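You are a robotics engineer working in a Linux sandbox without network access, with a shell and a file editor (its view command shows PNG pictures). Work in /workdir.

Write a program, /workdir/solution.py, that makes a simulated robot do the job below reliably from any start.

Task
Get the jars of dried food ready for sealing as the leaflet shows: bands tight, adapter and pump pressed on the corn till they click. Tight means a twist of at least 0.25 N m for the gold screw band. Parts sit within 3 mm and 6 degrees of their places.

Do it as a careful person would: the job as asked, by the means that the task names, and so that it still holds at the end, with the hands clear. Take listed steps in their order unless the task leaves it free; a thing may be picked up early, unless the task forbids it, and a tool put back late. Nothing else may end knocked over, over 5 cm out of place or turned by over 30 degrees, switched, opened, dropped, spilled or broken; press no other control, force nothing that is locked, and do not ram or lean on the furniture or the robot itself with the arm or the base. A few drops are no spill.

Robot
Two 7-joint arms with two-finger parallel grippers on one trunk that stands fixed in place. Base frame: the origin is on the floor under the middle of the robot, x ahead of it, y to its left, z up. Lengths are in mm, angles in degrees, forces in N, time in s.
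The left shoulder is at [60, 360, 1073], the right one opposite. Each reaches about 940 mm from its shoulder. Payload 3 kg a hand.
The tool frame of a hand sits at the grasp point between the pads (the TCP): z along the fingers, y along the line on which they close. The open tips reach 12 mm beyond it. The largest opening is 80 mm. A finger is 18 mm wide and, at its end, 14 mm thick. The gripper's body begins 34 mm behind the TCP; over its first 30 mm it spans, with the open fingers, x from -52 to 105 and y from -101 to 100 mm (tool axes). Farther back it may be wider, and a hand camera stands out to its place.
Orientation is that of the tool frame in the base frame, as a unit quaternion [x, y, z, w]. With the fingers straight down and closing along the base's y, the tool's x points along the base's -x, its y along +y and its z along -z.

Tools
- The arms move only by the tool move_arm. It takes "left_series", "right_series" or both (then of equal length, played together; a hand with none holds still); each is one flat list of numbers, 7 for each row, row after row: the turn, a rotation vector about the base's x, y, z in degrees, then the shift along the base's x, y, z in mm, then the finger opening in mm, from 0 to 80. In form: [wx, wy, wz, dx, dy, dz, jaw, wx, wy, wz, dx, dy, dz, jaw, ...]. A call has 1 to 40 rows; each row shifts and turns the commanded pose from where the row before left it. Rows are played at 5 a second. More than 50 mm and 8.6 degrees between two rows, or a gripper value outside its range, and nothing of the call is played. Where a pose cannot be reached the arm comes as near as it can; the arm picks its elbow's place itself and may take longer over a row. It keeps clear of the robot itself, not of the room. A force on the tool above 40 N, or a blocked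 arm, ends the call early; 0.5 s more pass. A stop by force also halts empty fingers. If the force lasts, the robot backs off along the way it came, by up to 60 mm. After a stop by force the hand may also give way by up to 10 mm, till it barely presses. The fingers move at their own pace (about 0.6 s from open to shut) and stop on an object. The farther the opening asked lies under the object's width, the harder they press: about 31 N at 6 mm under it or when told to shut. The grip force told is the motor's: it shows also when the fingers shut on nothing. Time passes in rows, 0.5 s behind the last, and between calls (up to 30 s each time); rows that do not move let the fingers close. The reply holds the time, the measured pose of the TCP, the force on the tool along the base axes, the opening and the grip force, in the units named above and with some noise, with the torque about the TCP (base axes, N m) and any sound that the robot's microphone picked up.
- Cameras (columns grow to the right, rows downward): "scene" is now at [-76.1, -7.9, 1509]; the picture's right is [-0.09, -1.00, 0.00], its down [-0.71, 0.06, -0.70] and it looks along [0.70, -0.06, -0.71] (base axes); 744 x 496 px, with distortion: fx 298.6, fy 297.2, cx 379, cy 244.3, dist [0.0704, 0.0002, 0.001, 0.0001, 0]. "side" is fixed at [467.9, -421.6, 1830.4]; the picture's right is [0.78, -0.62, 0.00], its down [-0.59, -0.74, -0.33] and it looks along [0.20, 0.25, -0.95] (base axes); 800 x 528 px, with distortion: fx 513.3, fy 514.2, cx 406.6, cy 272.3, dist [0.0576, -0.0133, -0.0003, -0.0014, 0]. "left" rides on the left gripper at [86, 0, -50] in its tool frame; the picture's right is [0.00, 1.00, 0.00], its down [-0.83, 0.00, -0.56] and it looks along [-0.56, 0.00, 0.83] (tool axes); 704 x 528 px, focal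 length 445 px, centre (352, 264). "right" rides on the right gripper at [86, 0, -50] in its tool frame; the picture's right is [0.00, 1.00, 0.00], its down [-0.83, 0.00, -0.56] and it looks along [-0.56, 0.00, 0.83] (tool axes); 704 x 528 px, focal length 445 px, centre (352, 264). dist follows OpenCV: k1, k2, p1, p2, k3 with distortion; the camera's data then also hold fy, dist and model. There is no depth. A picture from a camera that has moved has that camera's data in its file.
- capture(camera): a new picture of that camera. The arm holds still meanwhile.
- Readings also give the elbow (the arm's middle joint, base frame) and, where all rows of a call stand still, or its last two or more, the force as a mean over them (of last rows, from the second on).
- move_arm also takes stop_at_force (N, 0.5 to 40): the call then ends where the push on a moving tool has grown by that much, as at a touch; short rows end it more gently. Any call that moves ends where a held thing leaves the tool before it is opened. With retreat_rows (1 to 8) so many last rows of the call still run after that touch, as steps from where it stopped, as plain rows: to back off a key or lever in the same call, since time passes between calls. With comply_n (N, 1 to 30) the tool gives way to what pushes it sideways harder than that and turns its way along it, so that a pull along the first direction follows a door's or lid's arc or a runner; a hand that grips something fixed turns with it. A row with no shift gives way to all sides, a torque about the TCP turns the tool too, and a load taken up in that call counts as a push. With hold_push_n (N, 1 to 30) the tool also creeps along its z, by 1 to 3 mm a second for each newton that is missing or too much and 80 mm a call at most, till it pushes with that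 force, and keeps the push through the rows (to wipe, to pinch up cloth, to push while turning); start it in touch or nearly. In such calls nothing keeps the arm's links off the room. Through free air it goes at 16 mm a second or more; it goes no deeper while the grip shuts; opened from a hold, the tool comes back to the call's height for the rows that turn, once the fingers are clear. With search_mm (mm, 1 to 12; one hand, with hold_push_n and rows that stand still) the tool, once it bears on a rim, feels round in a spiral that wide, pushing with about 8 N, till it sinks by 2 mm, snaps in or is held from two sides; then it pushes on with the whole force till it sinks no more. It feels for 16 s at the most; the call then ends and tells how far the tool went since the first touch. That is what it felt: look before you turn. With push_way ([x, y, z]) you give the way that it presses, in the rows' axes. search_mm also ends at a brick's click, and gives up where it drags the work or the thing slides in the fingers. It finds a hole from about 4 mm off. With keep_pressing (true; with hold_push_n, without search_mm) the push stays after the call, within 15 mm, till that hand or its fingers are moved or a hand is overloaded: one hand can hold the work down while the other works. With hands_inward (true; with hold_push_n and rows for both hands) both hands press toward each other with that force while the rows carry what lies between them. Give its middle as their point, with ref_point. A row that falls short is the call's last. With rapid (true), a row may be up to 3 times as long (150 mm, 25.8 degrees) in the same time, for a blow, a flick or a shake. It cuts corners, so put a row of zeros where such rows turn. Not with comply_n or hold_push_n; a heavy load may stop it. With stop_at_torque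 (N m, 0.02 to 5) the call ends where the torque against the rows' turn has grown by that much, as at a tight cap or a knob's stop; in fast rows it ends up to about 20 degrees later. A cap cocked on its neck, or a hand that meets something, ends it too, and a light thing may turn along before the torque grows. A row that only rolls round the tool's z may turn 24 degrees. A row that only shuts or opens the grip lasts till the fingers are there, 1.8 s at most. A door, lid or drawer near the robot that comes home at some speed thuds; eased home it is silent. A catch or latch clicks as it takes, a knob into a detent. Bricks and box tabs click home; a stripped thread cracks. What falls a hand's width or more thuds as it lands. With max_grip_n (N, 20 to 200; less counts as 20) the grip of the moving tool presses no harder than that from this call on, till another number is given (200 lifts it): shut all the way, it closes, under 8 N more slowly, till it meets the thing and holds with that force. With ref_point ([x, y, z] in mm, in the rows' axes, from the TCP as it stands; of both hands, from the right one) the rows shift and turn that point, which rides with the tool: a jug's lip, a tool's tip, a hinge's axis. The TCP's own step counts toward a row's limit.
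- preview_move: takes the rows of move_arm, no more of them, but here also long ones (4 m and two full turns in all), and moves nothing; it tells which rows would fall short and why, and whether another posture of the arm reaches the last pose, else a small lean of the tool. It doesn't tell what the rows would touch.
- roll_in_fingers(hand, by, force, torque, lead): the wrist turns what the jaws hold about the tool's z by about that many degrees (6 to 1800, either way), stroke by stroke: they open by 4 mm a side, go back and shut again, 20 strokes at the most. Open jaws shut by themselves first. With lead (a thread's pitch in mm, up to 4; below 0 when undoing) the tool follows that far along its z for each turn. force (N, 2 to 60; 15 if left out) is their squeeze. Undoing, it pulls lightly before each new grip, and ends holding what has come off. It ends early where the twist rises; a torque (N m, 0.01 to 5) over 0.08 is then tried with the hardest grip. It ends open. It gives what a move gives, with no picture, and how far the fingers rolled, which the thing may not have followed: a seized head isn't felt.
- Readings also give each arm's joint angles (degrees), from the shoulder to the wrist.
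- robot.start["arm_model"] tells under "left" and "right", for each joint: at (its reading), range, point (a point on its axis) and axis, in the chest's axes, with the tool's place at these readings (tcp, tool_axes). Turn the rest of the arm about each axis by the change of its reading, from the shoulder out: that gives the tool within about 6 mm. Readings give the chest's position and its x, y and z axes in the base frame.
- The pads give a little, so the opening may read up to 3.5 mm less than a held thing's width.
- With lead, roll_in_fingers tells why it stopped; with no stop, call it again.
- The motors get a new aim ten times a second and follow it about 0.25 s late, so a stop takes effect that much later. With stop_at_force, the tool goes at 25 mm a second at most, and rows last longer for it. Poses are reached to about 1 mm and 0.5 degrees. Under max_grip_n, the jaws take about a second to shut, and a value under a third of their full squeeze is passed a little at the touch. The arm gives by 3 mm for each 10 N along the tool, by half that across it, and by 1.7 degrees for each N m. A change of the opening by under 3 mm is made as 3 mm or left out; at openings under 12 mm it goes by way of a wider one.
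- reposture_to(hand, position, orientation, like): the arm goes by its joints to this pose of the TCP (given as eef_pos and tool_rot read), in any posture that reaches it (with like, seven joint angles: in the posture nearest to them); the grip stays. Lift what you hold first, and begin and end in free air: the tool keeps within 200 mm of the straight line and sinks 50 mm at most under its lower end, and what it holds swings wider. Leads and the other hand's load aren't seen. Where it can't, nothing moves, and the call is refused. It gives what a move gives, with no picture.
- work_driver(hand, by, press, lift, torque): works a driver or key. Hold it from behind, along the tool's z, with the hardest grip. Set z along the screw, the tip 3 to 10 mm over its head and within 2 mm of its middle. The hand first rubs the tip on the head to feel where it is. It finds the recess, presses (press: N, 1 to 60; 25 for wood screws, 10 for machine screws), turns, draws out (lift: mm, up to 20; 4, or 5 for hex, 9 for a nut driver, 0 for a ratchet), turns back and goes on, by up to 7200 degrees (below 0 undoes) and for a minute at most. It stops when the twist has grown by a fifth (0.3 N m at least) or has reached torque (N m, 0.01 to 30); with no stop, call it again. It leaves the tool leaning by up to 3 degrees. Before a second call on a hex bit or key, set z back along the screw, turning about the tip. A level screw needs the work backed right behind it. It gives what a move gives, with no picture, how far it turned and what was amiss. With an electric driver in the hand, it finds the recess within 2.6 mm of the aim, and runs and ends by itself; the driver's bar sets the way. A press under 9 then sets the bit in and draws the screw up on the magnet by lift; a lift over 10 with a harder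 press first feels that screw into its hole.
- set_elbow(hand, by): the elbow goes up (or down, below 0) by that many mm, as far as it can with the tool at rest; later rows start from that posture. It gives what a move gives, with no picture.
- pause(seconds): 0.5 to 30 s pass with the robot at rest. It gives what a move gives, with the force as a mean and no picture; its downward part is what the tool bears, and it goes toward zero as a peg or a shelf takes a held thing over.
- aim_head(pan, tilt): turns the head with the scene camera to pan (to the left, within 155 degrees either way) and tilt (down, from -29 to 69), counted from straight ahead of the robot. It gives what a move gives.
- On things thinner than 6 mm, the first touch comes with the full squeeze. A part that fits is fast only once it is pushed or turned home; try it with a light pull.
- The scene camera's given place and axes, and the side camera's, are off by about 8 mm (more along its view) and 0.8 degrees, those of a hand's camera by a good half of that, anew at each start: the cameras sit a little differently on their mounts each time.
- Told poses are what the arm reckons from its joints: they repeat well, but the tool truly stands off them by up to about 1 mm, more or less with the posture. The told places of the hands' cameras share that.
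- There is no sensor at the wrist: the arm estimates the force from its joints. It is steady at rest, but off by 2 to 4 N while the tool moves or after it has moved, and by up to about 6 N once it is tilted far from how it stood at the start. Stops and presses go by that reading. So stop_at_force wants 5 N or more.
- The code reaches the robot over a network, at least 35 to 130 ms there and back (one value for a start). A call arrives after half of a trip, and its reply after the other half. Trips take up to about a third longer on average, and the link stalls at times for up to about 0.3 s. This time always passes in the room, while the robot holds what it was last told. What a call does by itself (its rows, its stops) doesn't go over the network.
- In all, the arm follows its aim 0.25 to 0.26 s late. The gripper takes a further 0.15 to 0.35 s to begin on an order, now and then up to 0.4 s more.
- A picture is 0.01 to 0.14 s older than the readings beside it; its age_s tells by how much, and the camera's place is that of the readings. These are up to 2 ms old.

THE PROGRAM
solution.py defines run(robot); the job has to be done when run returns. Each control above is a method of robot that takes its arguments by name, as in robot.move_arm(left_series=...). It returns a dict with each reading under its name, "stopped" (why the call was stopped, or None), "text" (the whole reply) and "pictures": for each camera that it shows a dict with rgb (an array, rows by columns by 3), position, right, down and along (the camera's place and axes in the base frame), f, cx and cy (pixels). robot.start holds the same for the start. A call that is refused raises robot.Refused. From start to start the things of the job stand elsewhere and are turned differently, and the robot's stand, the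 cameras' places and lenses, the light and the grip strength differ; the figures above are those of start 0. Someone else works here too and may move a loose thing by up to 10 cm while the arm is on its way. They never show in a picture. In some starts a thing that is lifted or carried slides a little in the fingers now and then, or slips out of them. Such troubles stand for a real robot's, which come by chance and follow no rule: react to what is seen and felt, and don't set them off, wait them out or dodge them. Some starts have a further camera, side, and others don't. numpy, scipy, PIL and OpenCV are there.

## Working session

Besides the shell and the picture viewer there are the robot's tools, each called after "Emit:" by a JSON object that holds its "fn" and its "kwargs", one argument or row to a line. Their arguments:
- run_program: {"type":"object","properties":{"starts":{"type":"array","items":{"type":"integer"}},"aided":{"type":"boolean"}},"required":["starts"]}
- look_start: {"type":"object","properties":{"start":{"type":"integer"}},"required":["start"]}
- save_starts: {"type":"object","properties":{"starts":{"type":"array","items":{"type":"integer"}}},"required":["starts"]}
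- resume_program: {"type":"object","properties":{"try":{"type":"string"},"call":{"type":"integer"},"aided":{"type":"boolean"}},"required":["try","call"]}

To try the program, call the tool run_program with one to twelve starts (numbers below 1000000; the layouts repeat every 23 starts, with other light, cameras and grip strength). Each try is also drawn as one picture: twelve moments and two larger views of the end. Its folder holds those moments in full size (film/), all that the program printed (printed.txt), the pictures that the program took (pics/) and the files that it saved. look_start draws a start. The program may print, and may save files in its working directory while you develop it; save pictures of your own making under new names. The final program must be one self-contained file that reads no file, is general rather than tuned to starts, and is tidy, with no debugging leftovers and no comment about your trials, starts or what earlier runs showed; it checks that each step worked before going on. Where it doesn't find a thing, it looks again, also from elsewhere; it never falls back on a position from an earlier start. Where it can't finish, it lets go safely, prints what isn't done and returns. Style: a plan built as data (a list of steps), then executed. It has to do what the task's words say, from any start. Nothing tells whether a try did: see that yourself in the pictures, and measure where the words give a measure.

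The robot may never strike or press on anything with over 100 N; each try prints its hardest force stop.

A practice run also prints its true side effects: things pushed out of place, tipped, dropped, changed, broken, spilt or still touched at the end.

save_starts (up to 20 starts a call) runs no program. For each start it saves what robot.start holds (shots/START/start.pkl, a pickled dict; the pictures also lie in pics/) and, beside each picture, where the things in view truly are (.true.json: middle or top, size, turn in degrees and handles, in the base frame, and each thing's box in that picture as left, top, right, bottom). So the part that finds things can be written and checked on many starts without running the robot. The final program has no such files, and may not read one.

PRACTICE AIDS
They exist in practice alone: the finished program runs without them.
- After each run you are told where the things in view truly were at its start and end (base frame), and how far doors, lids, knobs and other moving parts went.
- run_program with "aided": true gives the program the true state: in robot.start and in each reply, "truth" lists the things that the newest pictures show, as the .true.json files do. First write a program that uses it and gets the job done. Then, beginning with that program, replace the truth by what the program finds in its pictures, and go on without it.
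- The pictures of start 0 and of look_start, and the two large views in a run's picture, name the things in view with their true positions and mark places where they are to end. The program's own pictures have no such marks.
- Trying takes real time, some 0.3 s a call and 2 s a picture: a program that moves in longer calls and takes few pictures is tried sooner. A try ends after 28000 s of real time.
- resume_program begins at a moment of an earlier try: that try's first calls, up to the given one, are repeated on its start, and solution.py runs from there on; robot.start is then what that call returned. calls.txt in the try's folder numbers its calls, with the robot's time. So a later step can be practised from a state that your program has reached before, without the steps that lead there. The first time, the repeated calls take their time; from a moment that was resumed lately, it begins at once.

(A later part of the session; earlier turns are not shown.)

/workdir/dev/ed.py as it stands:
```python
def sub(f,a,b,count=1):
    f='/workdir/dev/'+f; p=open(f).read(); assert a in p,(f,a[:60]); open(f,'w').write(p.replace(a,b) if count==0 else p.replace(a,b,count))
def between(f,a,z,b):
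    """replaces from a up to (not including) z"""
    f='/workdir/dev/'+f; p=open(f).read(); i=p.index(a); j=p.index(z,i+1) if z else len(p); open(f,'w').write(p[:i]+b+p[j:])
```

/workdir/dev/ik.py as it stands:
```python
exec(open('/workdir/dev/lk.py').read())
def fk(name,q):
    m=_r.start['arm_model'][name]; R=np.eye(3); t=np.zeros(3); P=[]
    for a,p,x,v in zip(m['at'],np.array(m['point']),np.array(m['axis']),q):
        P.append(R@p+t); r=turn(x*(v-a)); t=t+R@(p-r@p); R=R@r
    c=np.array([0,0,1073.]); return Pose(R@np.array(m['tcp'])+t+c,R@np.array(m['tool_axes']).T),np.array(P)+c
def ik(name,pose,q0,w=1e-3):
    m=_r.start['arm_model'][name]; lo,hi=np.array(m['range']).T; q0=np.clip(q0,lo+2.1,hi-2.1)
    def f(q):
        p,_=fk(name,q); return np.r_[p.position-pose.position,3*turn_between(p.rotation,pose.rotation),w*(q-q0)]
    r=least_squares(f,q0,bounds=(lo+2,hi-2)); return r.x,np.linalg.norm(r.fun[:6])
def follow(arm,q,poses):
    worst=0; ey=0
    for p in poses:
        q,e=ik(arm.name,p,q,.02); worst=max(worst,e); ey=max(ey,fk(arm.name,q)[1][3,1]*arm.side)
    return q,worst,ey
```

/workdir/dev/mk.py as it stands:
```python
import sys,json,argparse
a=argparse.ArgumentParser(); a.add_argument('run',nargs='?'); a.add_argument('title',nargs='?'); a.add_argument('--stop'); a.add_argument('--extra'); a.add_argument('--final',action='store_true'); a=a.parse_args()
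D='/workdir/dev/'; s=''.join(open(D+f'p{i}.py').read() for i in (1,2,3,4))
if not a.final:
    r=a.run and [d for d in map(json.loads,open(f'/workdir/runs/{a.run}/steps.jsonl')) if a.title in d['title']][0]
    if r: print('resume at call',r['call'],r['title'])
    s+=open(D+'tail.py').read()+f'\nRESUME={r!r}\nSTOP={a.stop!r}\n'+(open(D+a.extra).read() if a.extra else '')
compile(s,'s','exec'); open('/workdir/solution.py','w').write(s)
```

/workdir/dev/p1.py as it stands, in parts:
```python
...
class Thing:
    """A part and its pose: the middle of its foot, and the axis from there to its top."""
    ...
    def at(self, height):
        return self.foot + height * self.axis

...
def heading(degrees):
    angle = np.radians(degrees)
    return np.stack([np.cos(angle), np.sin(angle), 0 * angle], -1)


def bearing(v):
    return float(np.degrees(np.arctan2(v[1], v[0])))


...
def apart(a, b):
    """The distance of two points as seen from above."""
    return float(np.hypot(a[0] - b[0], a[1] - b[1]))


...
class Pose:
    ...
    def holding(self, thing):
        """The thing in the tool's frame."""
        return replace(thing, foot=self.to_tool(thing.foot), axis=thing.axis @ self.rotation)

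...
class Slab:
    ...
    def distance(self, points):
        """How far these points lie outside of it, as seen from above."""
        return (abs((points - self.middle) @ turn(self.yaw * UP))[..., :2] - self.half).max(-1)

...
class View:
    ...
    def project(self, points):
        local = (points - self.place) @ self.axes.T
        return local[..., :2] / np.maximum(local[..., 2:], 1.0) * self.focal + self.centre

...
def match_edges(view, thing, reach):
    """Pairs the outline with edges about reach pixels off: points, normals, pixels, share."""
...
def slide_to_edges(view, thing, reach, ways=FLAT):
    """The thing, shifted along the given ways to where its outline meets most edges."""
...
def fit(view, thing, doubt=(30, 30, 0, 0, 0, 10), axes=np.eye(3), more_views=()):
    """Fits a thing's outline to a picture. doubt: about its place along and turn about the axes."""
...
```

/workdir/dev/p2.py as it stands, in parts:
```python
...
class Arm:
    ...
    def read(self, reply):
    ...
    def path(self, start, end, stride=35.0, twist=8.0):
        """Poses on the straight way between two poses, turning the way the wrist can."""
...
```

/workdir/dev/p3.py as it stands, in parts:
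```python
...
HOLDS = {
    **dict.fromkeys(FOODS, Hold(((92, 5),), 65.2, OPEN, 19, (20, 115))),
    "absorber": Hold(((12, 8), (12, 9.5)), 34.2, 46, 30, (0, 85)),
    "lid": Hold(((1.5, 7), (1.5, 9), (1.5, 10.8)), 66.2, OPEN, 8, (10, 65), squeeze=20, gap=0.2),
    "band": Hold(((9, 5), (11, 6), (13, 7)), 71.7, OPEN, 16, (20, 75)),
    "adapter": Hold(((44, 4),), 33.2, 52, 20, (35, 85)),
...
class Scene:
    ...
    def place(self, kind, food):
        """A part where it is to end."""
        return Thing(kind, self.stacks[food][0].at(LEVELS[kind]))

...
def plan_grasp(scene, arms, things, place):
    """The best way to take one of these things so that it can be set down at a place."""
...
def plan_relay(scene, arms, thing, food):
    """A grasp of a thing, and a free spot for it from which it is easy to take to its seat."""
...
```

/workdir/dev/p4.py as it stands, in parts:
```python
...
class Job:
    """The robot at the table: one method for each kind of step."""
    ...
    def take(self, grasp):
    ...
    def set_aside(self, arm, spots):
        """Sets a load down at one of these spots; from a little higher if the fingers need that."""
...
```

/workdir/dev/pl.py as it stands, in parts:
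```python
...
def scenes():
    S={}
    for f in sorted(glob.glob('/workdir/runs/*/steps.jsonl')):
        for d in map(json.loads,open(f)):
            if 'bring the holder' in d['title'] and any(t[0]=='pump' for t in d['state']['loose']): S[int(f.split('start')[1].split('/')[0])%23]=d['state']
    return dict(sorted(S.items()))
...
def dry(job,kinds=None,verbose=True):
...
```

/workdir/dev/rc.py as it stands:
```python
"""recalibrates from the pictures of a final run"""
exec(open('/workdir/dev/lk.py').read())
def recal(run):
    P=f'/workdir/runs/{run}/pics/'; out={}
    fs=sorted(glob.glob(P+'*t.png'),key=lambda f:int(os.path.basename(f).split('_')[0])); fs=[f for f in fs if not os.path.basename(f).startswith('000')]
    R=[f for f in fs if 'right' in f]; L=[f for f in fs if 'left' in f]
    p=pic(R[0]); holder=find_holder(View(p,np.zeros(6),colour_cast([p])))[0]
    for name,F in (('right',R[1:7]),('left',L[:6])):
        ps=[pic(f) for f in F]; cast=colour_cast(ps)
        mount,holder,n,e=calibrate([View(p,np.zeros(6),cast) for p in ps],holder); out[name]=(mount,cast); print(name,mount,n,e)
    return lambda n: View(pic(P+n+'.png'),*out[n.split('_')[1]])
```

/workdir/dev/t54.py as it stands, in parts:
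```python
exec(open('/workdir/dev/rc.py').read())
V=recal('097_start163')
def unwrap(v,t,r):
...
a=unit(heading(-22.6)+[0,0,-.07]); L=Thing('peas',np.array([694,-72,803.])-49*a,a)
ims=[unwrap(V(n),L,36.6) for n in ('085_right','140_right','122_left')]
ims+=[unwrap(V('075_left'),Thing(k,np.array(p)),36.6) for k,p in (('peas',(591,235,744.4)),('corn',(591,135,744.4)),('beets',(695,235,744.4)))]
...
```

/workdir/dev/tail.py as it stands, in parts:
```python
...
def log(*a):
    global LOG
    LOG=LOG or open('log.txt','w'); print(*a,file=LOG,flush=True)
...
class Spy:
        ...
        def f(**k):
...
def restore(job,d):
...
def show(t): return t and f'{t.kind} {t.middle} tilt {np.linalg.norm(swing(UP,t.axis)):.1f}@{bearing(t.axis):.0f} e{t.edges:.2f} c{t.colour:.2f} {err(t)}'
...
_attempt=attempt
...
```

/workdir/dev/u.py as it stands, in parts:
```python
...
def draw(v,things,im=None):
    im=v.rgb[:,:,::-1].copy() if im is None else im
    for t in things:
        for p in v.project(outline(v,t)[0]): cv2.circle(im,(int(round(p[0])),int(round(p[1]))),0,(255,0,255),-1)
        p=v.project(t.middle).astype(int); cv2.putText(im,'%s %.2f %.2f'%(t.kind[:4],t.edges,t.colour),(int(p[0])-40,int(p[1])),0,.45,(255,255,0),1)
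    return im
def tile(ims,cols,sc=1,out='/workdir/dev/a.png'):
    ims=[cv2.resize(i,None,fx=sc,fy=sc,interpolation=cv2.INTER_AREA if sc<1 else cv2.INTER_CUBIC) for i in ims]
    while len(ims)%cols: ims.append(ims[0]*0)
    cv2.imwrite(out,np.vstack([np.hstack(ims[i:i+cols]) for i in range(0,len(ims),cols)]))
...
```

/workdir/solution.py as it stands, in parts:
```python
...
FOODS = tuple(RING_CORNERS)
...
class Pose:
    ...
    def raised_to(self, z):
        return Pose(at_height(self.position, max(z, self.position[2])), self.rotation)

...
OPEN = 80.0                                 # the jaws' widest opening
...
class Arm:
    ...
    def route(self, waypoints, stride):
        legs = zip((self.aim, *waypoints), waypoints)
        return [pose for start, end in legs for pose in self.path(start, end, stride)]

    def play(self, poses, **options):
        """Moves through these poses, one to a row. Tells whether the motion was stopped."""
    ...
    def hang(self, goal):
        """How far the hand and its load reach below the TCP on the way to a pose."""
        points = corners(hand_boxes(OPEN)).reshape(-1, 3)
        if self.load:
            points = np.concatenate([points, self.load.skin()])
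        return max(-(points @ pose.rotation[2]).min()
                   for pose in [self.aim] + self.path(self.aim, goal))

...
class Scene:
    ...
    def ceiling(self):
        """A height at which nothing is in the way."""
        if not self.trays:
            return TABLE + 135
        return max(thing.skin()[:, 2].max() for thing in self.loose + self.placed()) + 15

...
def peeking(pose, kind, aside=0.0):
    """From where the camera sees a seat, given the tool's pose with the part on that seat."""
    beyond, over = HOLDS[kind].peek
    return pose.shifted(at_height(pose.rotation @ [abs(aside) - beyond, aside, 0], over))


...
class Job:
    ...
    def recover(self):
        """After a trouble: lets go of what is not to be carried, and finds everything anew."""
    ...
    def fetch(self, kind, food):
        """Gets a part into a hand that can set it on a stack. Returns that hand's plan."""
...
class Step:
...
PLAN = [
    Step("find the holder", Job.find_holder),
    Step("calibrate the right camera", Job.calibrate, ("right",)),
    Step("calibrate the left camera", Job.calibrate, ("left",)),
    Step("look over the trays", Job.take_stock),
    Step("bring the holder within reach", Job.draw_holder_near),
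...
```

View /workdir/dev/a.png

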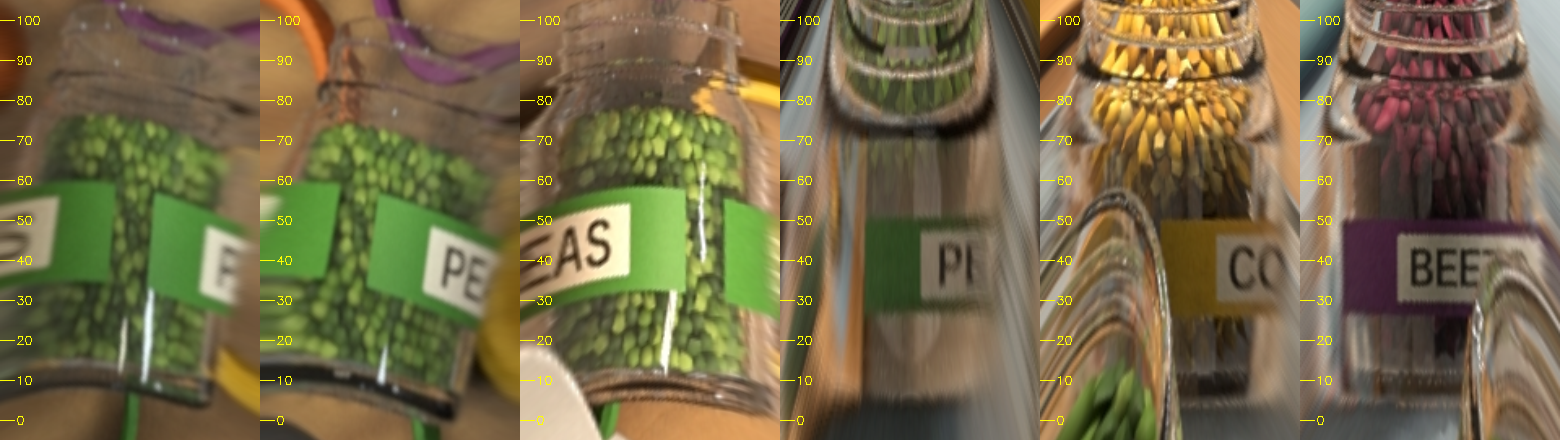

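```bash
cd /workdir && cat > dev/t53.py <<'E'
exec(open('/workdir/dev/rc.py').read())
V=recal('097_start163')
names=['085_right','120_left','122_left','140_right','142_right']
vs=[V(n) for n in names]; v=vs[0]
cl=lambda p:np.mean([match_edges(w,p,1)[3] for w in vs])
c=[fit(v,slide_to_edges(v,Thing('peas',np.array([700,-76,803.])-49*a,a),6),(30,30,10,10,10,10),more_views=vs[1:]) for a in heading(np.arange(-50,-10,5))]
for best in c: print(best.middle,best.tilt,bearing(best.axis),best.edges,cl(best))
best=max(c,key=cl)
ims=[]
for n,w in zip(names,vs):
    c=w.project(best.middle).astype(int); e=match_edges(w,best,1)[3]
    im=draw(w,[best])
    im=cv2.getRectSubPix(im,(180,180),(float(c[0]),float(c[1]))); cv2.putText(im,'%s %.2f'%(n,e),(2,12),0,.45,(0,255,255)); ims.append(im)
tile(ims[:12],5,1.8)
E
python dev/t53.py
```

```text
right [-2.9 -0.3  3.6  0.   0.   0. ] 21 0.30465562153643044
left [ 1.9  0.7 -2.1 -0.2  0.4  0.1] 20 0.23065575569838628
[707.  -70.5 802.9] 89.00741339145158 -49.79719731416785 0.41505791505791506 0.31132077935730906
[698.1 -78.3 803.1] 90.515542287432 -43.02215155401348 0.45366795366795365 0.4186619171139295
[699.1 -77.9 803.4] 91.15390656700728 -40.75077583850758 0.5115830115830117 0.46154327011469876
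[701.9 -76.2 803.3] 92.7918861331674 -33.409532994185966 0.5088062622309197 0.4731543674387271
[702.  -76.5 804.4] 92.46683718207345 -30.447794080409103 0.5308880308880309 0.4929764069082955
[704.1 -76.1 803.3] 91.90261272064993 -25.072507788383028 0.5212355212355213 0.4174708870833162
[704.5 -75.9 802. ] 91.1320856277399 -22.133210170726354 0.5308880308880309 0.4164662592099811
[703.5 -82.4 803. ] 90.63763019228408 -14.57113306336061 0.32818532818532825 0.287499551235815
```

View /workdir/dev/a.png

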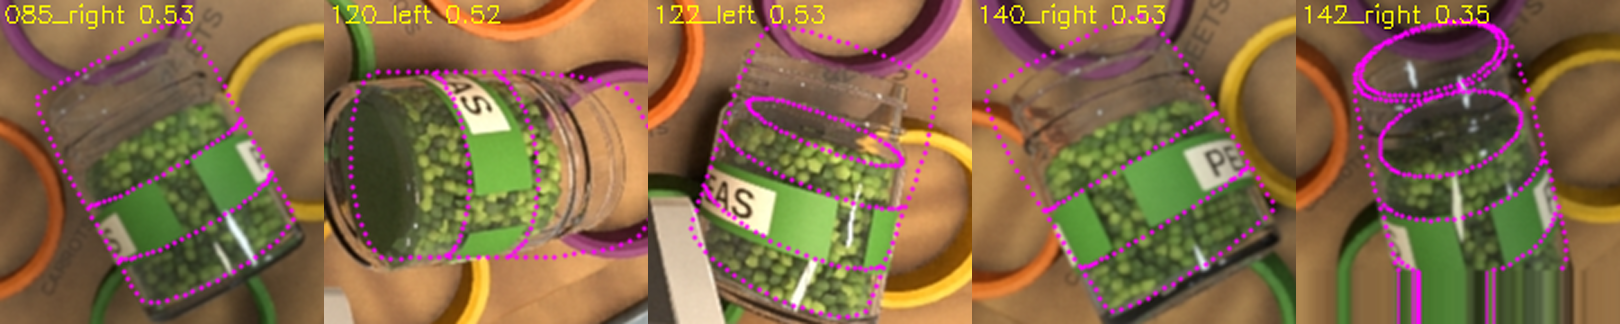

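```bash
cd /workdir && python - <<'E'
import sys; sys.path.insert(0,'dev')
from ed import sub,between
between('p4.py','''        for part in sorted(self.scene.loose, key=lambda part: apart(part.middle, thing.middle)):''','''                    self.take(grasp)''','''        def distance(part):
            return apart(part.middle, thing.middle)

        for part in sorted(self.scene.loose, key=distance):
            if part.kind in HOLDS and distance(part) < 150:
                grasp, spot = plan_relay(self.scene, self.arms, part, food)
                if grasp.arm and (part is thing or distance(spot) > distance(part) + 15):
''')
E
cat > dev/t55.py <<'E'
exec(open('/workdir/dev/lk.py').read())
C=Counter()
for p in sorted(glob.glob('/workdir/runs/0[579][0267]_*/steps.jsonl'))[int(sys.argv[1])::2]:
    for d in map(json.loads,open(p)):
        if 'lay a lid' in d['title']:
            job=Job(_r); restore(job,d['state']); sc=job.scene; food=d['title'].split()[-1]
            g=plan_grasp(sc,job.arms,[t for t in sc.loose if t.kind=='lid'],sc.place('lid',food))
            k=g.arm and round(g.pose.holding(g.thing).at(1.5)[2],1); C[k]+=1
            if k!=7: print(p,food,k,g.cost)
print(C)
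E
python dev/t55.py 0 & python dev/t55.py 1; wait; cat dev/pl.py
```

```text
Counter({np.float64(7.0): 78})
Counter({np.float64(7.0): 82})
exec(open('/workdir/dev/ik.py').read())
def scenes():
    S={}
    for f in sorted(glob.glob('/workdir/runs/*/steps.jsonl')):
        for d in map(json.loads,open(f)):
            if 'bring the holder' in d['title'] and any(t[0]=='pump' for t in d['state']['loose']): S[int(f.split('start')[1].split('/')[0])%23]=d['state']
    return dict(sorted(S.items()))
def chk(sc,arm,poses):
    home=arm.upright(np.array([530,sc.holder.middle[1]+440*arm.side,1040])); q,_=ik(arm.name,home,np.array([-bearing(home.position-arm.shoulder),0,0,120,0,60,0.])); arm.aim=home
    q,e,ey=follow(arm,q,arm.route([w for p in poses for w in (p.raised_to(980),p,p.raised_to(980))],35)); return e,ey-sc.holder.middle[1]*arm.side
def dry(job,kinds=None,verbose=True):
    sc=job.scene; out=[]; sh=plan_pull(sc,*job.arms); sc.set_holder(replace(sc.holder,middle=sc.holder.middle+sh))
    seq=[(f,f) for f in FOODS]+[(k,f) for k in ('absorber','lid','band') for f in FOODS if (k,f)!=('band','corn')]+[('adapter','corn'),('pump','corn')]
    def take(g):
        if not g.arm: raise Trouble('nograsp')
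        l=g.pose.holding(g.thing); g.arm.load=replace(l,foot=l.foot*[1,0,1],axis=unit(l.axis*[1,0,1])); sc.loose=[o for o in sc.loose if o is not g.thing]; job.last=g
    def aside(arm,spots):
        p=cheapest(Site(sc,s).approach(arm,arm.load) for s in spots); out.append(f'relay {p.thing.kind[:4]}{job.last.cost:.0f}'); arm.load=None; sc.loose.append(p.thing); return p.thing
    job.take=take; job.set_aside=aside
    for k,f in seq:
        if kinds and k not in kinds: sc.loose.remove([t for t in sc.loose if t.kind==k][0])
        else:
            try: p=job.fetch(k,f)
            except Trouble as e: out.append(f'FAIL {k} {[t.middle.round() for t in sc.loose if t.kind==k]}'); return out
            g=job.last
            if verbose and (k=='pump' or g.cost>110): out.append(f'{k[:4]} {g.arm.name[0]}{g.cost:.0f} l{lean_of(g.pose):.0f}/{lean_of(p.pose):.0f}'+(' e%.0f ey%.0f'%chk(sc,g.arm,(g.pose,p.pose))))
            p.arm.load=None
        sc.stacks[f].append(sc.place(k,f))
    return out
if __name__=='__main__':
  for n,st in scenes().items():
    if len(sys.argv)>1 and str(n) not in sys.argv[1:]: continue
    job=Job(_r); restore(job,st); print(n,*dry(job),sep=' | ')
```

```bash
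cd /workdir && cat > dev/t56.py <<'E'
__name__='x'
exec(open('/workdir/dev/pl.py').read())
Job.roll_near=lambda s,k:False
def old_relay(self, thing, food):
    for part in sorted(self.scene.loose, key=lambda part: apart(part.middle, thing.middle)):
        if part.kind in HOLDS and apart(part.middle, thing.middle) < 150:
            grasp, spot = plan_relay(self.scene, self.arms, part, food)
            if grasp.arm:
                self.take(grasp); self.set_aside(grasp.arm, [spot]); return True
    return False
new_relay=Job.relay
for n,st in list(scenes().items())[int(sys.argv[1])::2]:
    o=[]
    for Job.relay in (old_relay,new_relay):
        job=Job(_r); restore(job,st); o.append(dry(job,verbose=False))
        if not o[0]: break
    print(n,*o,flush=True)
E
time (timeout 400 python dev/t56.py 0 & timeout 400 python dev/t56.py 1; wait)
```

```text
1 []
0 []
2 []
3 ['relay pump59'] ['relay pump59']
4 ['FAIL pump [array([954., 310., 760.])]'] ['FAIL pump [array([954., 310., 760.])]']
6 []
5 ['relay pump100'] ['relay pump100']
8 ['FAIL pump [array([928., 239., 760.])]'] ['FAIL pump [array([928., 239., 760.])]']
7 ['relay pump102'] ['relay pump102']
10 []
9 []
11 []
12 ['FAIL pump [array([900., 312., 760.])]'] ['FAIL pump [array([900., 312., 760.])]']
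real	6m40.015s
user	13m11.264s
sys	0m1.424s
```

```bash
cd /workdir && cat > dev/x22.py <<'E'
ATTEMPTS=3
import random
def dropped_lid(job,food):
    plan=job.fetch('lid',food); arm=plan.arm; goal=peeking(plan.pose,'lid'); h=job.scene.ceiling()+arm.hang(goal)
    R=arm.route([arm.aim.raised_to(h),goal.raised_to(h)],20); k=random.randint(3,max(4,int(0.8*len(R))))
    arm.jaw=0; arm.play(R[:k]); arm.load=None; arm.jaw=OPEN; arm.play(R[k:k+6] or [arm.aim]*3); arm.play([arm.aim]*5)
    log('   DROP at',R[k-1].position,k,len(R))
    job.recover()
    for t in job.scene.loose:
        if t.kind=='lid': log('   loose',show(t))
    log('   TRUE',[(t['centre'],t['tilt']) for t in SPY.truth if 'lid' in t['name']])
def cycle(job,food):
    if any(t.kind=='lid' and t.foot[2]>755 and t.tilt<1 for t in job.scene.loose):
        try: dropped_lid(job,food)
        except Trouble: pass
def finish(job,food):
    n=sum(t.kind=='lid' for t in job.scene.loose); ok=n and _attempt(job,Step('lid on '+food,Job.lay_lid,(food,)),SPY.Refused); log('   RESULT',food,n,ok)
PLAN[9:]=[Step('drop %d'%i,cycle,(f,)) for i,f in enumerate(FOODS)][:3]+[Step('finish '+f,finish,(f,)) for f in FOODS]
_choose=Job.choose
def choose(job,kind,food):
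    if kind!='lid' or not DROPPING(): return _choose(job,kind,food)
    return plan_grasp(job.scene,job.arms,[t for t in job.scene.loose if t.kind=='lid' and t.foot[2]>755 and t.tilt<1],job.scene.place(kind,food))
def DROPPING(): return any(f.name=='dropped_lid' for f in traceback.extract_stack())
Job.choose=choose
E
python dev/mk.py --extra x22.py && tail -5 solution.py
```

```text
def choose(job,kind,food):
    if kind!='lid' or not DROPPING(): return _choose(job,kind,food)
    return plan_grasp(job.scene,job.arms,[t for t in job.scene.loose if t.kind=='lid' and t.foot[2]>755 and t.tilt<1],job.scene.place(kind,food))
def DROPPING(): return any(f.name=='dropped_lid' for f in traceback.extract_stack())
Job.choose=choose
```

Emit:
{"fn": "run_program", "kwargs": {
  "starts": [22,18,6,1,9,14],
  "aided": true
}}

```text
start 22: the program ran to its end; ended at 898 s after 340 calls; force stops 0; side effects: none; picture: runs/098_start22/film.png
truly, at the start (base frame, mm): jar holder middle [821.0, -160.0, 758.0], turned -176.0 degrees; jar of dried corn middle [641.0, 35.0, 793.0], turned -90.0 degrees; oxygen absorber middle [645.0, 223.0, 752.0], turned 82.0 degrees; gold jar lid middle [621.0, -374.0, 758.0], turned -86.0 degrees; jar of dried peas middle [641.0, 135.0, 793.0], turned -90.0 degrees; oxygen absorber middle [700.0, 240.0, 752.0], turned -90.0 degrees; gold jar lid middle [628.0, -473.0, 758.0], turned -86.0 degrees; jar of dried carrots middle [745.0, 35.0, 793.0], turned -90.0 degrees; oxygen absorber middle [759.0, 253.0, 752.0], turned -10.0 degrees; gold jar lid middle [724.0, -366.0, 758.0], turned -86.0 degrees; jar of dried beets middle [745.0, 135.0, 793.0], turned -90.0 degrees; oxygen absorber middle [873.0, 252.0, 752.0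], turned 110.0 degrees; gold jar lid middle [732.0, -465.0, 758.0], turned -86.0 degrees; gold screw band middle [636.0, -573.0, 753.0], turned -86.0 degrees; gold screw band middle [740.0, -565.0, 753.0], turned -86.0 degrees; gold screw band middle [860.0, -511.0, 753.0], turned -137.0 degrees
truly, at the end (base frame, mm): jar holder middle [645.0, -146.0, 758.0], turned 175.0 degrees; jar of dried corn middle [592.0, -87.0, 808.0], turned -90.0 degrees; oxygen absorber middle [645.0, 223.0, 752.0], turned 82.0 degrees; gold jar lid middle [698.0, -213.0, 857.0], turned -147.0 degrees; jar of dried peas middle [708.0, -97.0, 808.0], turned 170.0 degrees; oxygen absorber middle [700.0, 240.0, 752.0], turned -90.0 degrees; gold jar lid middle [584.0, -202.0, 857.0], turned -144.0 degrees; jar of dried carrots middle [698.0, -213.0, 808.0], turned -130.0 degrees; oxygen absorber middle [759.0, 253.0, 752.0], turned -10.0 degrees; gold jar lid middle [708.0, -97.0, 857.0], turned -163.0 degrees; jar of dried beets middle [584.0, -202.0, 808.0], turned -170.0 degrees; oxygen absorber middle [873.0, 252.0, 752.0], turned 110.0 degrees; gold jar lid middle [592.0, -87.0, 857.0], turned -118.0 degrees; gold screw band middle [636.0, -573.0, 753.0], turned -86.0 degrees; gold screw band middle [740.0, -565.0, 753.0], turned -86.0 degrees; gold screw band middle [860.0, -511.0, 753.0], turned -137.0 degrees
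bring the holder within reach: the fingers met something on their way in
lid on corn: the lid is not to be seen where it was
lid on carrots: the lid is not to be seen where it was
lid on beets: the lid is out of reach
The jars are ready for sealing.

start 18: the program ran to its end; ended at 785 s after 318 calls; force stops 0; side effects: none; picture: runs/098_start18/film.png
truly, at the start (base frame, mm): jar holder middle [767.0, -93.0, 758.0], turned -90.0 degrees; jar of dried corn middle [664.0, 116.0, 793.0], turned -78.0 degrees; oxygen absorber middle [619.0, 330.0, 752.0], turned 168.0 degrees; gold jar lid middle [641.0, -275.0, 758.0], turned -90.0 degrees; jar of dried peas middle [631.0, 209.0, 793.0], turned -166.0 degrees; oxygen absorber middle [679.0, 328.0, 752.0], turned -78.0 degrees; gold jar lid middle [641.0, -375.0, 758.0], turned -90.0 degrees; jar of dried carrots middle [766.0, 137.0, 793.0], turned -78.0 degrees; oxygen absorber middle [752.0, 366.0, 752.0], turned -23.0 degrees; gold jar lid middle [745.0, -275.0, 758.0], turned -90.0 degrees; jar of dried beets middle [745.0, 235.0, 793.0], turned -78.0 degrees; oxygen absorber middle [832.0, 301.0, 752.0], turned -67.0 degrees; gold jar lid middle [745.0, -375.0, 758.0], turned -90.0 degrees; gold screw band middle [641.0, -475.0, 753.0], turned -90.0 degrees; gold screw band middle [745.0, -475.0, 753.0], turned -90.0 degrees; gold screw band middle [840.0, -426.0, 753.0], turned 173.0 degrees
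truly, at the end (base frame, mm): jar holder middle [695.0, -84.0, 758.0], turned -90.0 degrees; jar of dried corn middle [640.0, -140.0, 808.0], turned -58.0 degrees; oxygen absorber middle [619.0, 330.0, 752.0], turned 168.0 degrees; gold jar lid middle [650.0, -258.0, 757.0], turned -73.0 degrees; jar of dried peas middle [641.0, -25.0, 808.0], turned 154.0 degrees; oxygen absorber middle [679.0, 328.0, 752.0], turned -78.0 degrees; gold jar lid middle [663.0, -215.0, 759.0], turned 68.0 degrees; jar of dried carrots middle [756.0, -27.0, 808.0], turned -168.0 degrees; oxygen absorber middle [752.0, 366.0, 752.0], turned -23.0 degrees; gold jar lid middle [641.0, -26.0, 857.0], turned -159.0 degrees; jar of dried beets middle [755.0, -143.0, 808.0], turned 122.0 degrees; oxygen absorber middle [832.0, 301.0, 752.0], turned -67.0 degrees; gold jar lid middle [720.0, -339.0, 752.0], turned 133.0 degrees; gold screw band middle [641.0, -475.0, 753.0], turned -90.0 degrees; gold screw band middle [745.0, -475.0, 753.0], turned -90.0 degrees; gold screw band middle [840.0, -426.0, 753.0], turned 173.0 degrees
Not to be seen: lid
Not to be seen: lid, lid, lid
Not to be seen: lid, lid, lid
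The jars are ready for sealing.

start 6: the program ran to its end; ended at 1878 s after 714 calls; force stops 0; side effects: none; picture: runs/098_start6/film.png
truly, at the start (base frame, mm): jar holder middle [711.0, -22.0, 758.0], turned -93.0 degrees; jar of dried corn middle [540.0, 198.0, 793.0], turned -92.0 degrees; oxygen absorber middle [509.0, 412.0, 752.0], turned 157.0 degrees; gold jar lid middle [541.0, -225.0, 758.0], turned -90.0 degrees; jar of dried peas middle [544.0, 298.0, 793.0], turned -92.0 degrees; oxygen absorber middle [604.0, 388.0, 752.0], turned -105.0 degrees; gold jar lid middle [541.0, -325.0, 758.0], turned -90.0 degrees; jar of dried carrots middle [644.0, 194.0, 793.0], turned -92.0 degrees; oxygen absorber middle [677.0, 398.0, 752.0], turned -92.0 degrees; gold jar lid middle [645.0, -225.0, 758.0], turned -90.0 degrees; jar of dried beets middle [648.0, 294.0, 793.0], turned -92.0 degrees; oxygen absorber middle [747.0, 395.0, 752.0], turned -92.0 degrees; gold jar lid middle [645.0, -325.0, 758.0], turned -90.0 degrees; gold screw band middle [541.0, -425.0, 753.0], turned -90.0 degrees; gold screw band middle [645.0, -425.0, 753.0], turned -90.0 degrees; gold screw band middle [749.0, -425.0, 753.0], turned -90.0 degrees
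truly, at the end (base frame, mm): jar holder middle [685.0, -32.0, 758.0], turned -92.0 degrees; jar of dried corn middle [627.0, -87.0, 808.0], turned -172.0 degrees; oxygen absorber middle [509.0, 412.0, 752.0], turned 157.0 degrees; gold jar lid middle [632.0, 28.0, 857.0], turned -100.0 degrees; jar of dried peas middle [633.0, 28.0, 808.0], turned -112.0 degrees; oxygen absorber middle [604.0, 388.0, 752.0], turned -105.0 degrees; gold jar lid middle [682.0, -163.0, 758.0], turned 99.0 degrees; jar of dried carrots middle [748.0, 22.0, 808.0], turned 177.0 degrees; oxygen absorber middle [677.0, 398.0, 752.0], turned -92.0 degrees; gold jar lid middle [639.0, -173.0, 753.0], turned -119.0 degrees; jar of dried beets middle [743.0, -93.0, 808.0], turned 107.0 degrees; oxygen absorber middle [747.0, 395.0, 752.0], turned -92.0 degrees; gold jar lid middle [700.0, -192.0, 750.0], turned 171.0 degrees; gold screw band middle [541.0, -425.0, 753.0], turned -90.0 degrees; gold screw band middle [645.0, -425.0, 753.0], turned -90.0 degrees; gold screw band middle [749.0, -425.0, 753.0], turned -90.0 degrees
Not to be seen: lid
Not to be seen: lid
Not to be seen: lid, lid
lid on corn: the lid is not to be seen where it was
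Not to be seen: lid
lid on corn: the jaws shut to 9 mm instead of 66 mm
Not to be seen: lid
lid on corn: the lid is not to be seen on the jar
lid on carrots: the lid is out of reach
Not to be seen: lid
lid on carrots: the lid is out of reach
Not to be seen: lid
lid on carrots: the lid is out of reach
lid on beets: the lid is out of reach
Not to be seen: lid
lid on beets: the lid is out of reach
Not to be seen: lid
lid on beets: the lid is out of reach
The jars are ready for sealing.

start 1: the program ran to its end; ended at 1328 s after 519 calls; force stops 0; side effects: none; picture: runs/098_start1/film.png
truly, at the start (base frame, mm): jar holder middle [738.0, -176.0, 758.0], turned -87.0 degrees; jar of dried corn middle [591.0, 35.0, 793.0], turned -90.0 degrees; oxygen absorber middle [510.0, 96.0, 748.0], turned -87.0 degrees; gold jar lid middle [572.0, -377.0, 758.0], turned -89.0 degrees; jar of dried peas middle [591.0, 135.0, 793.0], turned -90.0 degrees; oxygen absorber middle [633.0, 250.0, 752.0], turned -117.0 degrees; gold jar lid middle [573.0, -477.0, 758.0], turned -89.0 degrees; jar of dried carrots middle [695.0, 35.0, 793.0], turned -90.0 degrees; oxygen absorber middle [749.0, 207.0, 752.0], turned -87.0 degrees; gold jar lid middle [676.0, -376.0, 758.0], turned -89.0 degrees; jar of dried beets middle [695.0, 135.0, 793.0], turned -90.0 degrees; oxygen absorber middle [830.0, 243.0, 752.0], turned -145.0 degrees; gold jar lid middle [677.0, -476.0, 758.0], turned -89.0 degrees; gold screw band middle [574.0, -577.0, 753.0], turned -89.0 degrees; gold screw band middle [678.0, -576.0, 753.0], turned -89.0 degrees; gold screw band middle [780.0, -527.0, 753.0], turned -7.0 degrees
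truly, at the end (base frame, mm): jar holder middle [636.0, -156.0, 758.0], turned -87.0 degrees; jar of dried corn middle [585.0, -218.0, 808.0], turned -180.0 degrees; oxygen absorber middle [510.0, 96.0, 748.0], turned -87.0 degrees; gold jar lid middle [575.0, -136.0, 810.0], turned 5.0 degrees; jar of dried peas middle [581.0, -95.0, 814.0], turned -156.0 degrees; oxygen absorber middle [633.0, 250.0, 752.0], turned -117.0 degrees; gold jar lid middle [639.0, -103.0, 789.0], turned -76.0 degrees; jar of dried carrots middle [693.0, -95.0, 808.0], turned -129.0 degrees; oxygen absorber middle [749.0, 207.0, 752.0], turned -87.0 degrees; gold jar lid middle [683.0, -296.0, 757.0], turned 95.0 degrees; jar of dried beets middle [701.0, -210.0, 808.0], turned 110.0 degrees; oxygen absorber middle [830.0, 243.0, 752.0], turned -144.0 degrees; gold jar lid middle [627.0, -230.0, 792.0], turned -97.0 degrees; gold screw band middle [574.0, -577.0, 753.0], turned -89.0 degrees; gold screw band middle [678.0, -576.0, 753.0], turned -89.0 degrees; gold screw band middle [780.0, -527.0, 753.0], turned -7.0 degrees
stand the carrots in the holder: the jaws shut to 4 mm instead of 65 mm
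stand the carrots in the holder: the carrots slipped out of the fingers
Not to be seen: lid
Not to be seen: lid, lid
Not to be seen: lid, lid, lid
lid on peas: the lid is not to be seen where it was
Not to be seen: lid, lid, lid
lid on peas: the jaws shut to 28 mm instead of 66 mm
Not to be seen: lid, lid, lid
lid on peas: the jaws shut to 10 mm instead of 66 mm
The jars are ready for sealing.

start 9: the program ran to its end; ended at 1206 s after 468 calls; force stops 0; side effects: none; picture: runs/098_start9/film.png
truly, at the start (base frame, mm): jar holder middle [729.0, 35.0, 758.0], turned -100.0 degrees; jar of dried corn middle [604.0, 238.0, 793.0], turned -88.0 degrees; oxygen absorber middle [596.0, 462.0, 752.0], turned 77.0 degrees; gold jar lid middle [574.0, -177.0, 758.0], turned -88.0 degrees; jar of dried peas middle [614.0, 339.0, 793.0], turned -98.0 degrees; oxygen absorber middle [665.0, 429.0, 752.0], turned 136.0 degrees; gold jar lid middle [578.0, -277.0, 758.0], turned -88.0 degrees; jar of dried carrots middle [708.0, 241.0, 793.0], turned -88.0 degrees; oxygen absorber middle [737.0, 475.0, 752.0], turned 97.0 degrees; gold jar lid middle [678.0, -173.0, 758.0], turned -88.0 degrees; jar of dried beets middle [705.0, 341.0, 793.0], turned -88.0 degrees; oxygen absorber middle [829.0, 431.0, 752.0], turned 154.0 degrees; gold jar lid middle [682.0, -273.0, 758.0], turned -88.0 degrees; gold screw band middle [581.0, -377.0, 753.0], turned -88.0 degrees; gold screw band middle [685.0, -373.0, 753.0], turned -88.0 degrees; gold screw band middle [783.0, -309.0, 753.0], turned -46.0 degrees
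truly, at the end (base frame, mm): jar holder middle [645.0, 28.0, 758.0], turned -99.0 degrees; jar of dried corn middle [648.0, 28.0, 808.0], turned 47.0 degrees; oxygen absorber middle [596.0, 462.0, 752.0], turned 77.0 degrees; gold jar lid middle [607.0, -132.0, 754.0], turned 19.0 degrees; jar of dried peas middle [601.0, 93.0, 808.0], turned 152.0 degrees; oxygen absorber middle [665.0, 429.0, 752.0], turned 136.0 degrees; gold jar lid middle [620.0, -117.0, 754.0], turned 9.0 degrees; jar of dried carrots middle [714.0, 77.0, 808.0], turned -81.0 degrees; oxygen absorber middle [737.0, 475.0, 752.0], turned 97.0 degrees; gold jar lid middle [714.0, 77.0, 857.0], turned -138.0 degrees; jar of dried beets middle [697.0, -38.0, 808.0], turned -99.0 degrees; oxygen absorber middle [829.0, 431.0, 752.0], turned 154.0 degrees; gold jar lid middle [601.0, 93.0, 857.0], turned -136.0 degrees; gold screw band middle [581.0, -377.0, 753.0], turned -88.0 degrees; gold screw band middle [685.0, -373.0, 753.0], turned -88.0 degrees; gold screw band middle [783.0, -309.0, 753.0], turned -46.0 degrees
stand the carrots in the holder: the carrots slipped out of the fingers
Not to be seen: lid, lid
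lid on corn: the jaws shut to 9 mm instead of 66 mm
Not to be seen: lid
lid on corn: the lid slipped out of the fingers
Not to be seen: lid, lid
lid on corn: the corn is not where it should be
lid on carrots: the lid slipped out of the fingers
Not to be seen: lid, lid
The jars are ready for sealing.

start 14: the program ran to its end; ended at 1687 s after 660 calls; force stops 0; side effects: none; picture: runs/098_start14/film.png
truly, at the start (base frame, mm): jar holder middle [740.0, -66.0, 758.0], turned -176.0 degrees; jar of dried corn middle [604.0, 143.0, 793.0], turned -91.0 degrees; oxygen absorber middle [588.0, 333.0, 752.0], turned -173.0 degrees; gold jar lid middle [595.0, -266.0, 758.0], turned -89.0 degrees; jar of dried peas middle [605.0, 243.0, 793.0], turned -91.0 degrees; oxygen absorber middle [665.0, 366.0, 752.0], turned -67.0 degrees; gold jar lid middle [596.0, -366.0, 758.0], turned -89.0 degrees; jar of dried carrots middle [708.0, 141.0, 793.0], turned -91.0 degrees; oxygen absorber middle [736.0, 346.0, 752.0], turned -91.0 degrees; gold jar lid middle [699.0, -265.0, 758.0], turned -89.0 degrees; jar of dried beets middle [709.0, 241.0, 793.0], turned -91.0 degrees; oxygen absorber middle [815.0, 285.0, 752.0], turned -128.0 degrees; gold jar lid middle [700.0, -365.0, 758.0], turned -89.0 degrees; gold screw band middle [597.0, -466.0, 753.0], turned -89.0 degrees; gold screw band middle [701.0, -465.0, 753.0], turned -89.0 degrees; gold screw band middle [826.0, -411.0, 753.0], turned 58.0 degrees
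truly, at the end (base frame, mm): jar holder middle [706.0, -61.0, 758.0], turned -177.0 degrees; jar of dried corn middle [635.0, -46.0, 826.0], turned 2.0 degrees; oxygen absorber middle [588.0, 333.0, 752.0], turned -173.0 degrees; gold jar lid middle [767.0, -120.0, 857.0], turned -89.0 degrees; jar of dried peas middle [762.0, -4.0, 808.0], turned 179.0 degrees; oxygen absorber middle [665.0, 366.0, 752.0], turned -67.0 degrees; gold jar lid middle [525.0, -135.0, 742.0], turned -120.0 degrees; jar of dried carrots middle [767.0, -119.0, 808.0], turned 139.0 degrees; oxygen absorber middle [736.0, 346.0, 752.0], turned -91.0 degrees; gold jar lid middle [762.0, -4.0, 857.0], turned -13.0 degrees; jar of dried beets middle [652.0, -126.0, 808.0], turned -171.0 degrees; oxygen absorber middle [815.0, 285.0, 752.0], turned -128.0 degrees; gold jar lid middle [704.0, -331.0, 753.0], turned -84.0 degrees; gold screw band middle [597.0, -466.0, 753.0], turned -89.0 degrees; gold screw band middle [701.0, -465.0, 753.0], turned -89.0 degrees; gold screw band middle [826.0, -411.0, 753.0], turned 58.0 degrees
stand the corn in the holder: the corn is not to be seen where it was
Not to be seen: lid
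Not to be seen: lid
lid on peas: the lid is not to be seen where it was
Not to be seen: lid
lid on corn: the jaws shut to 9 mm instead of 66 mm
lid on corn: the jaws shut to 9 mm instead of 66 mm
lid on corn: the right arm was stopped: stopped in row 5 (right hand): the held thing left the tool; the commanded pose is now the measured one
lid on carrots: the lid slipped out of the fingers
Not to be seen: lid
lid on beets: the lid is not to be seen where it was
Not to be seen: lid
lid on beets: the lid is not to be seen where it was
Not to be seen: lid
lid on beets: the lid is not to be seen where it was
The jars are ready for sealing.
```

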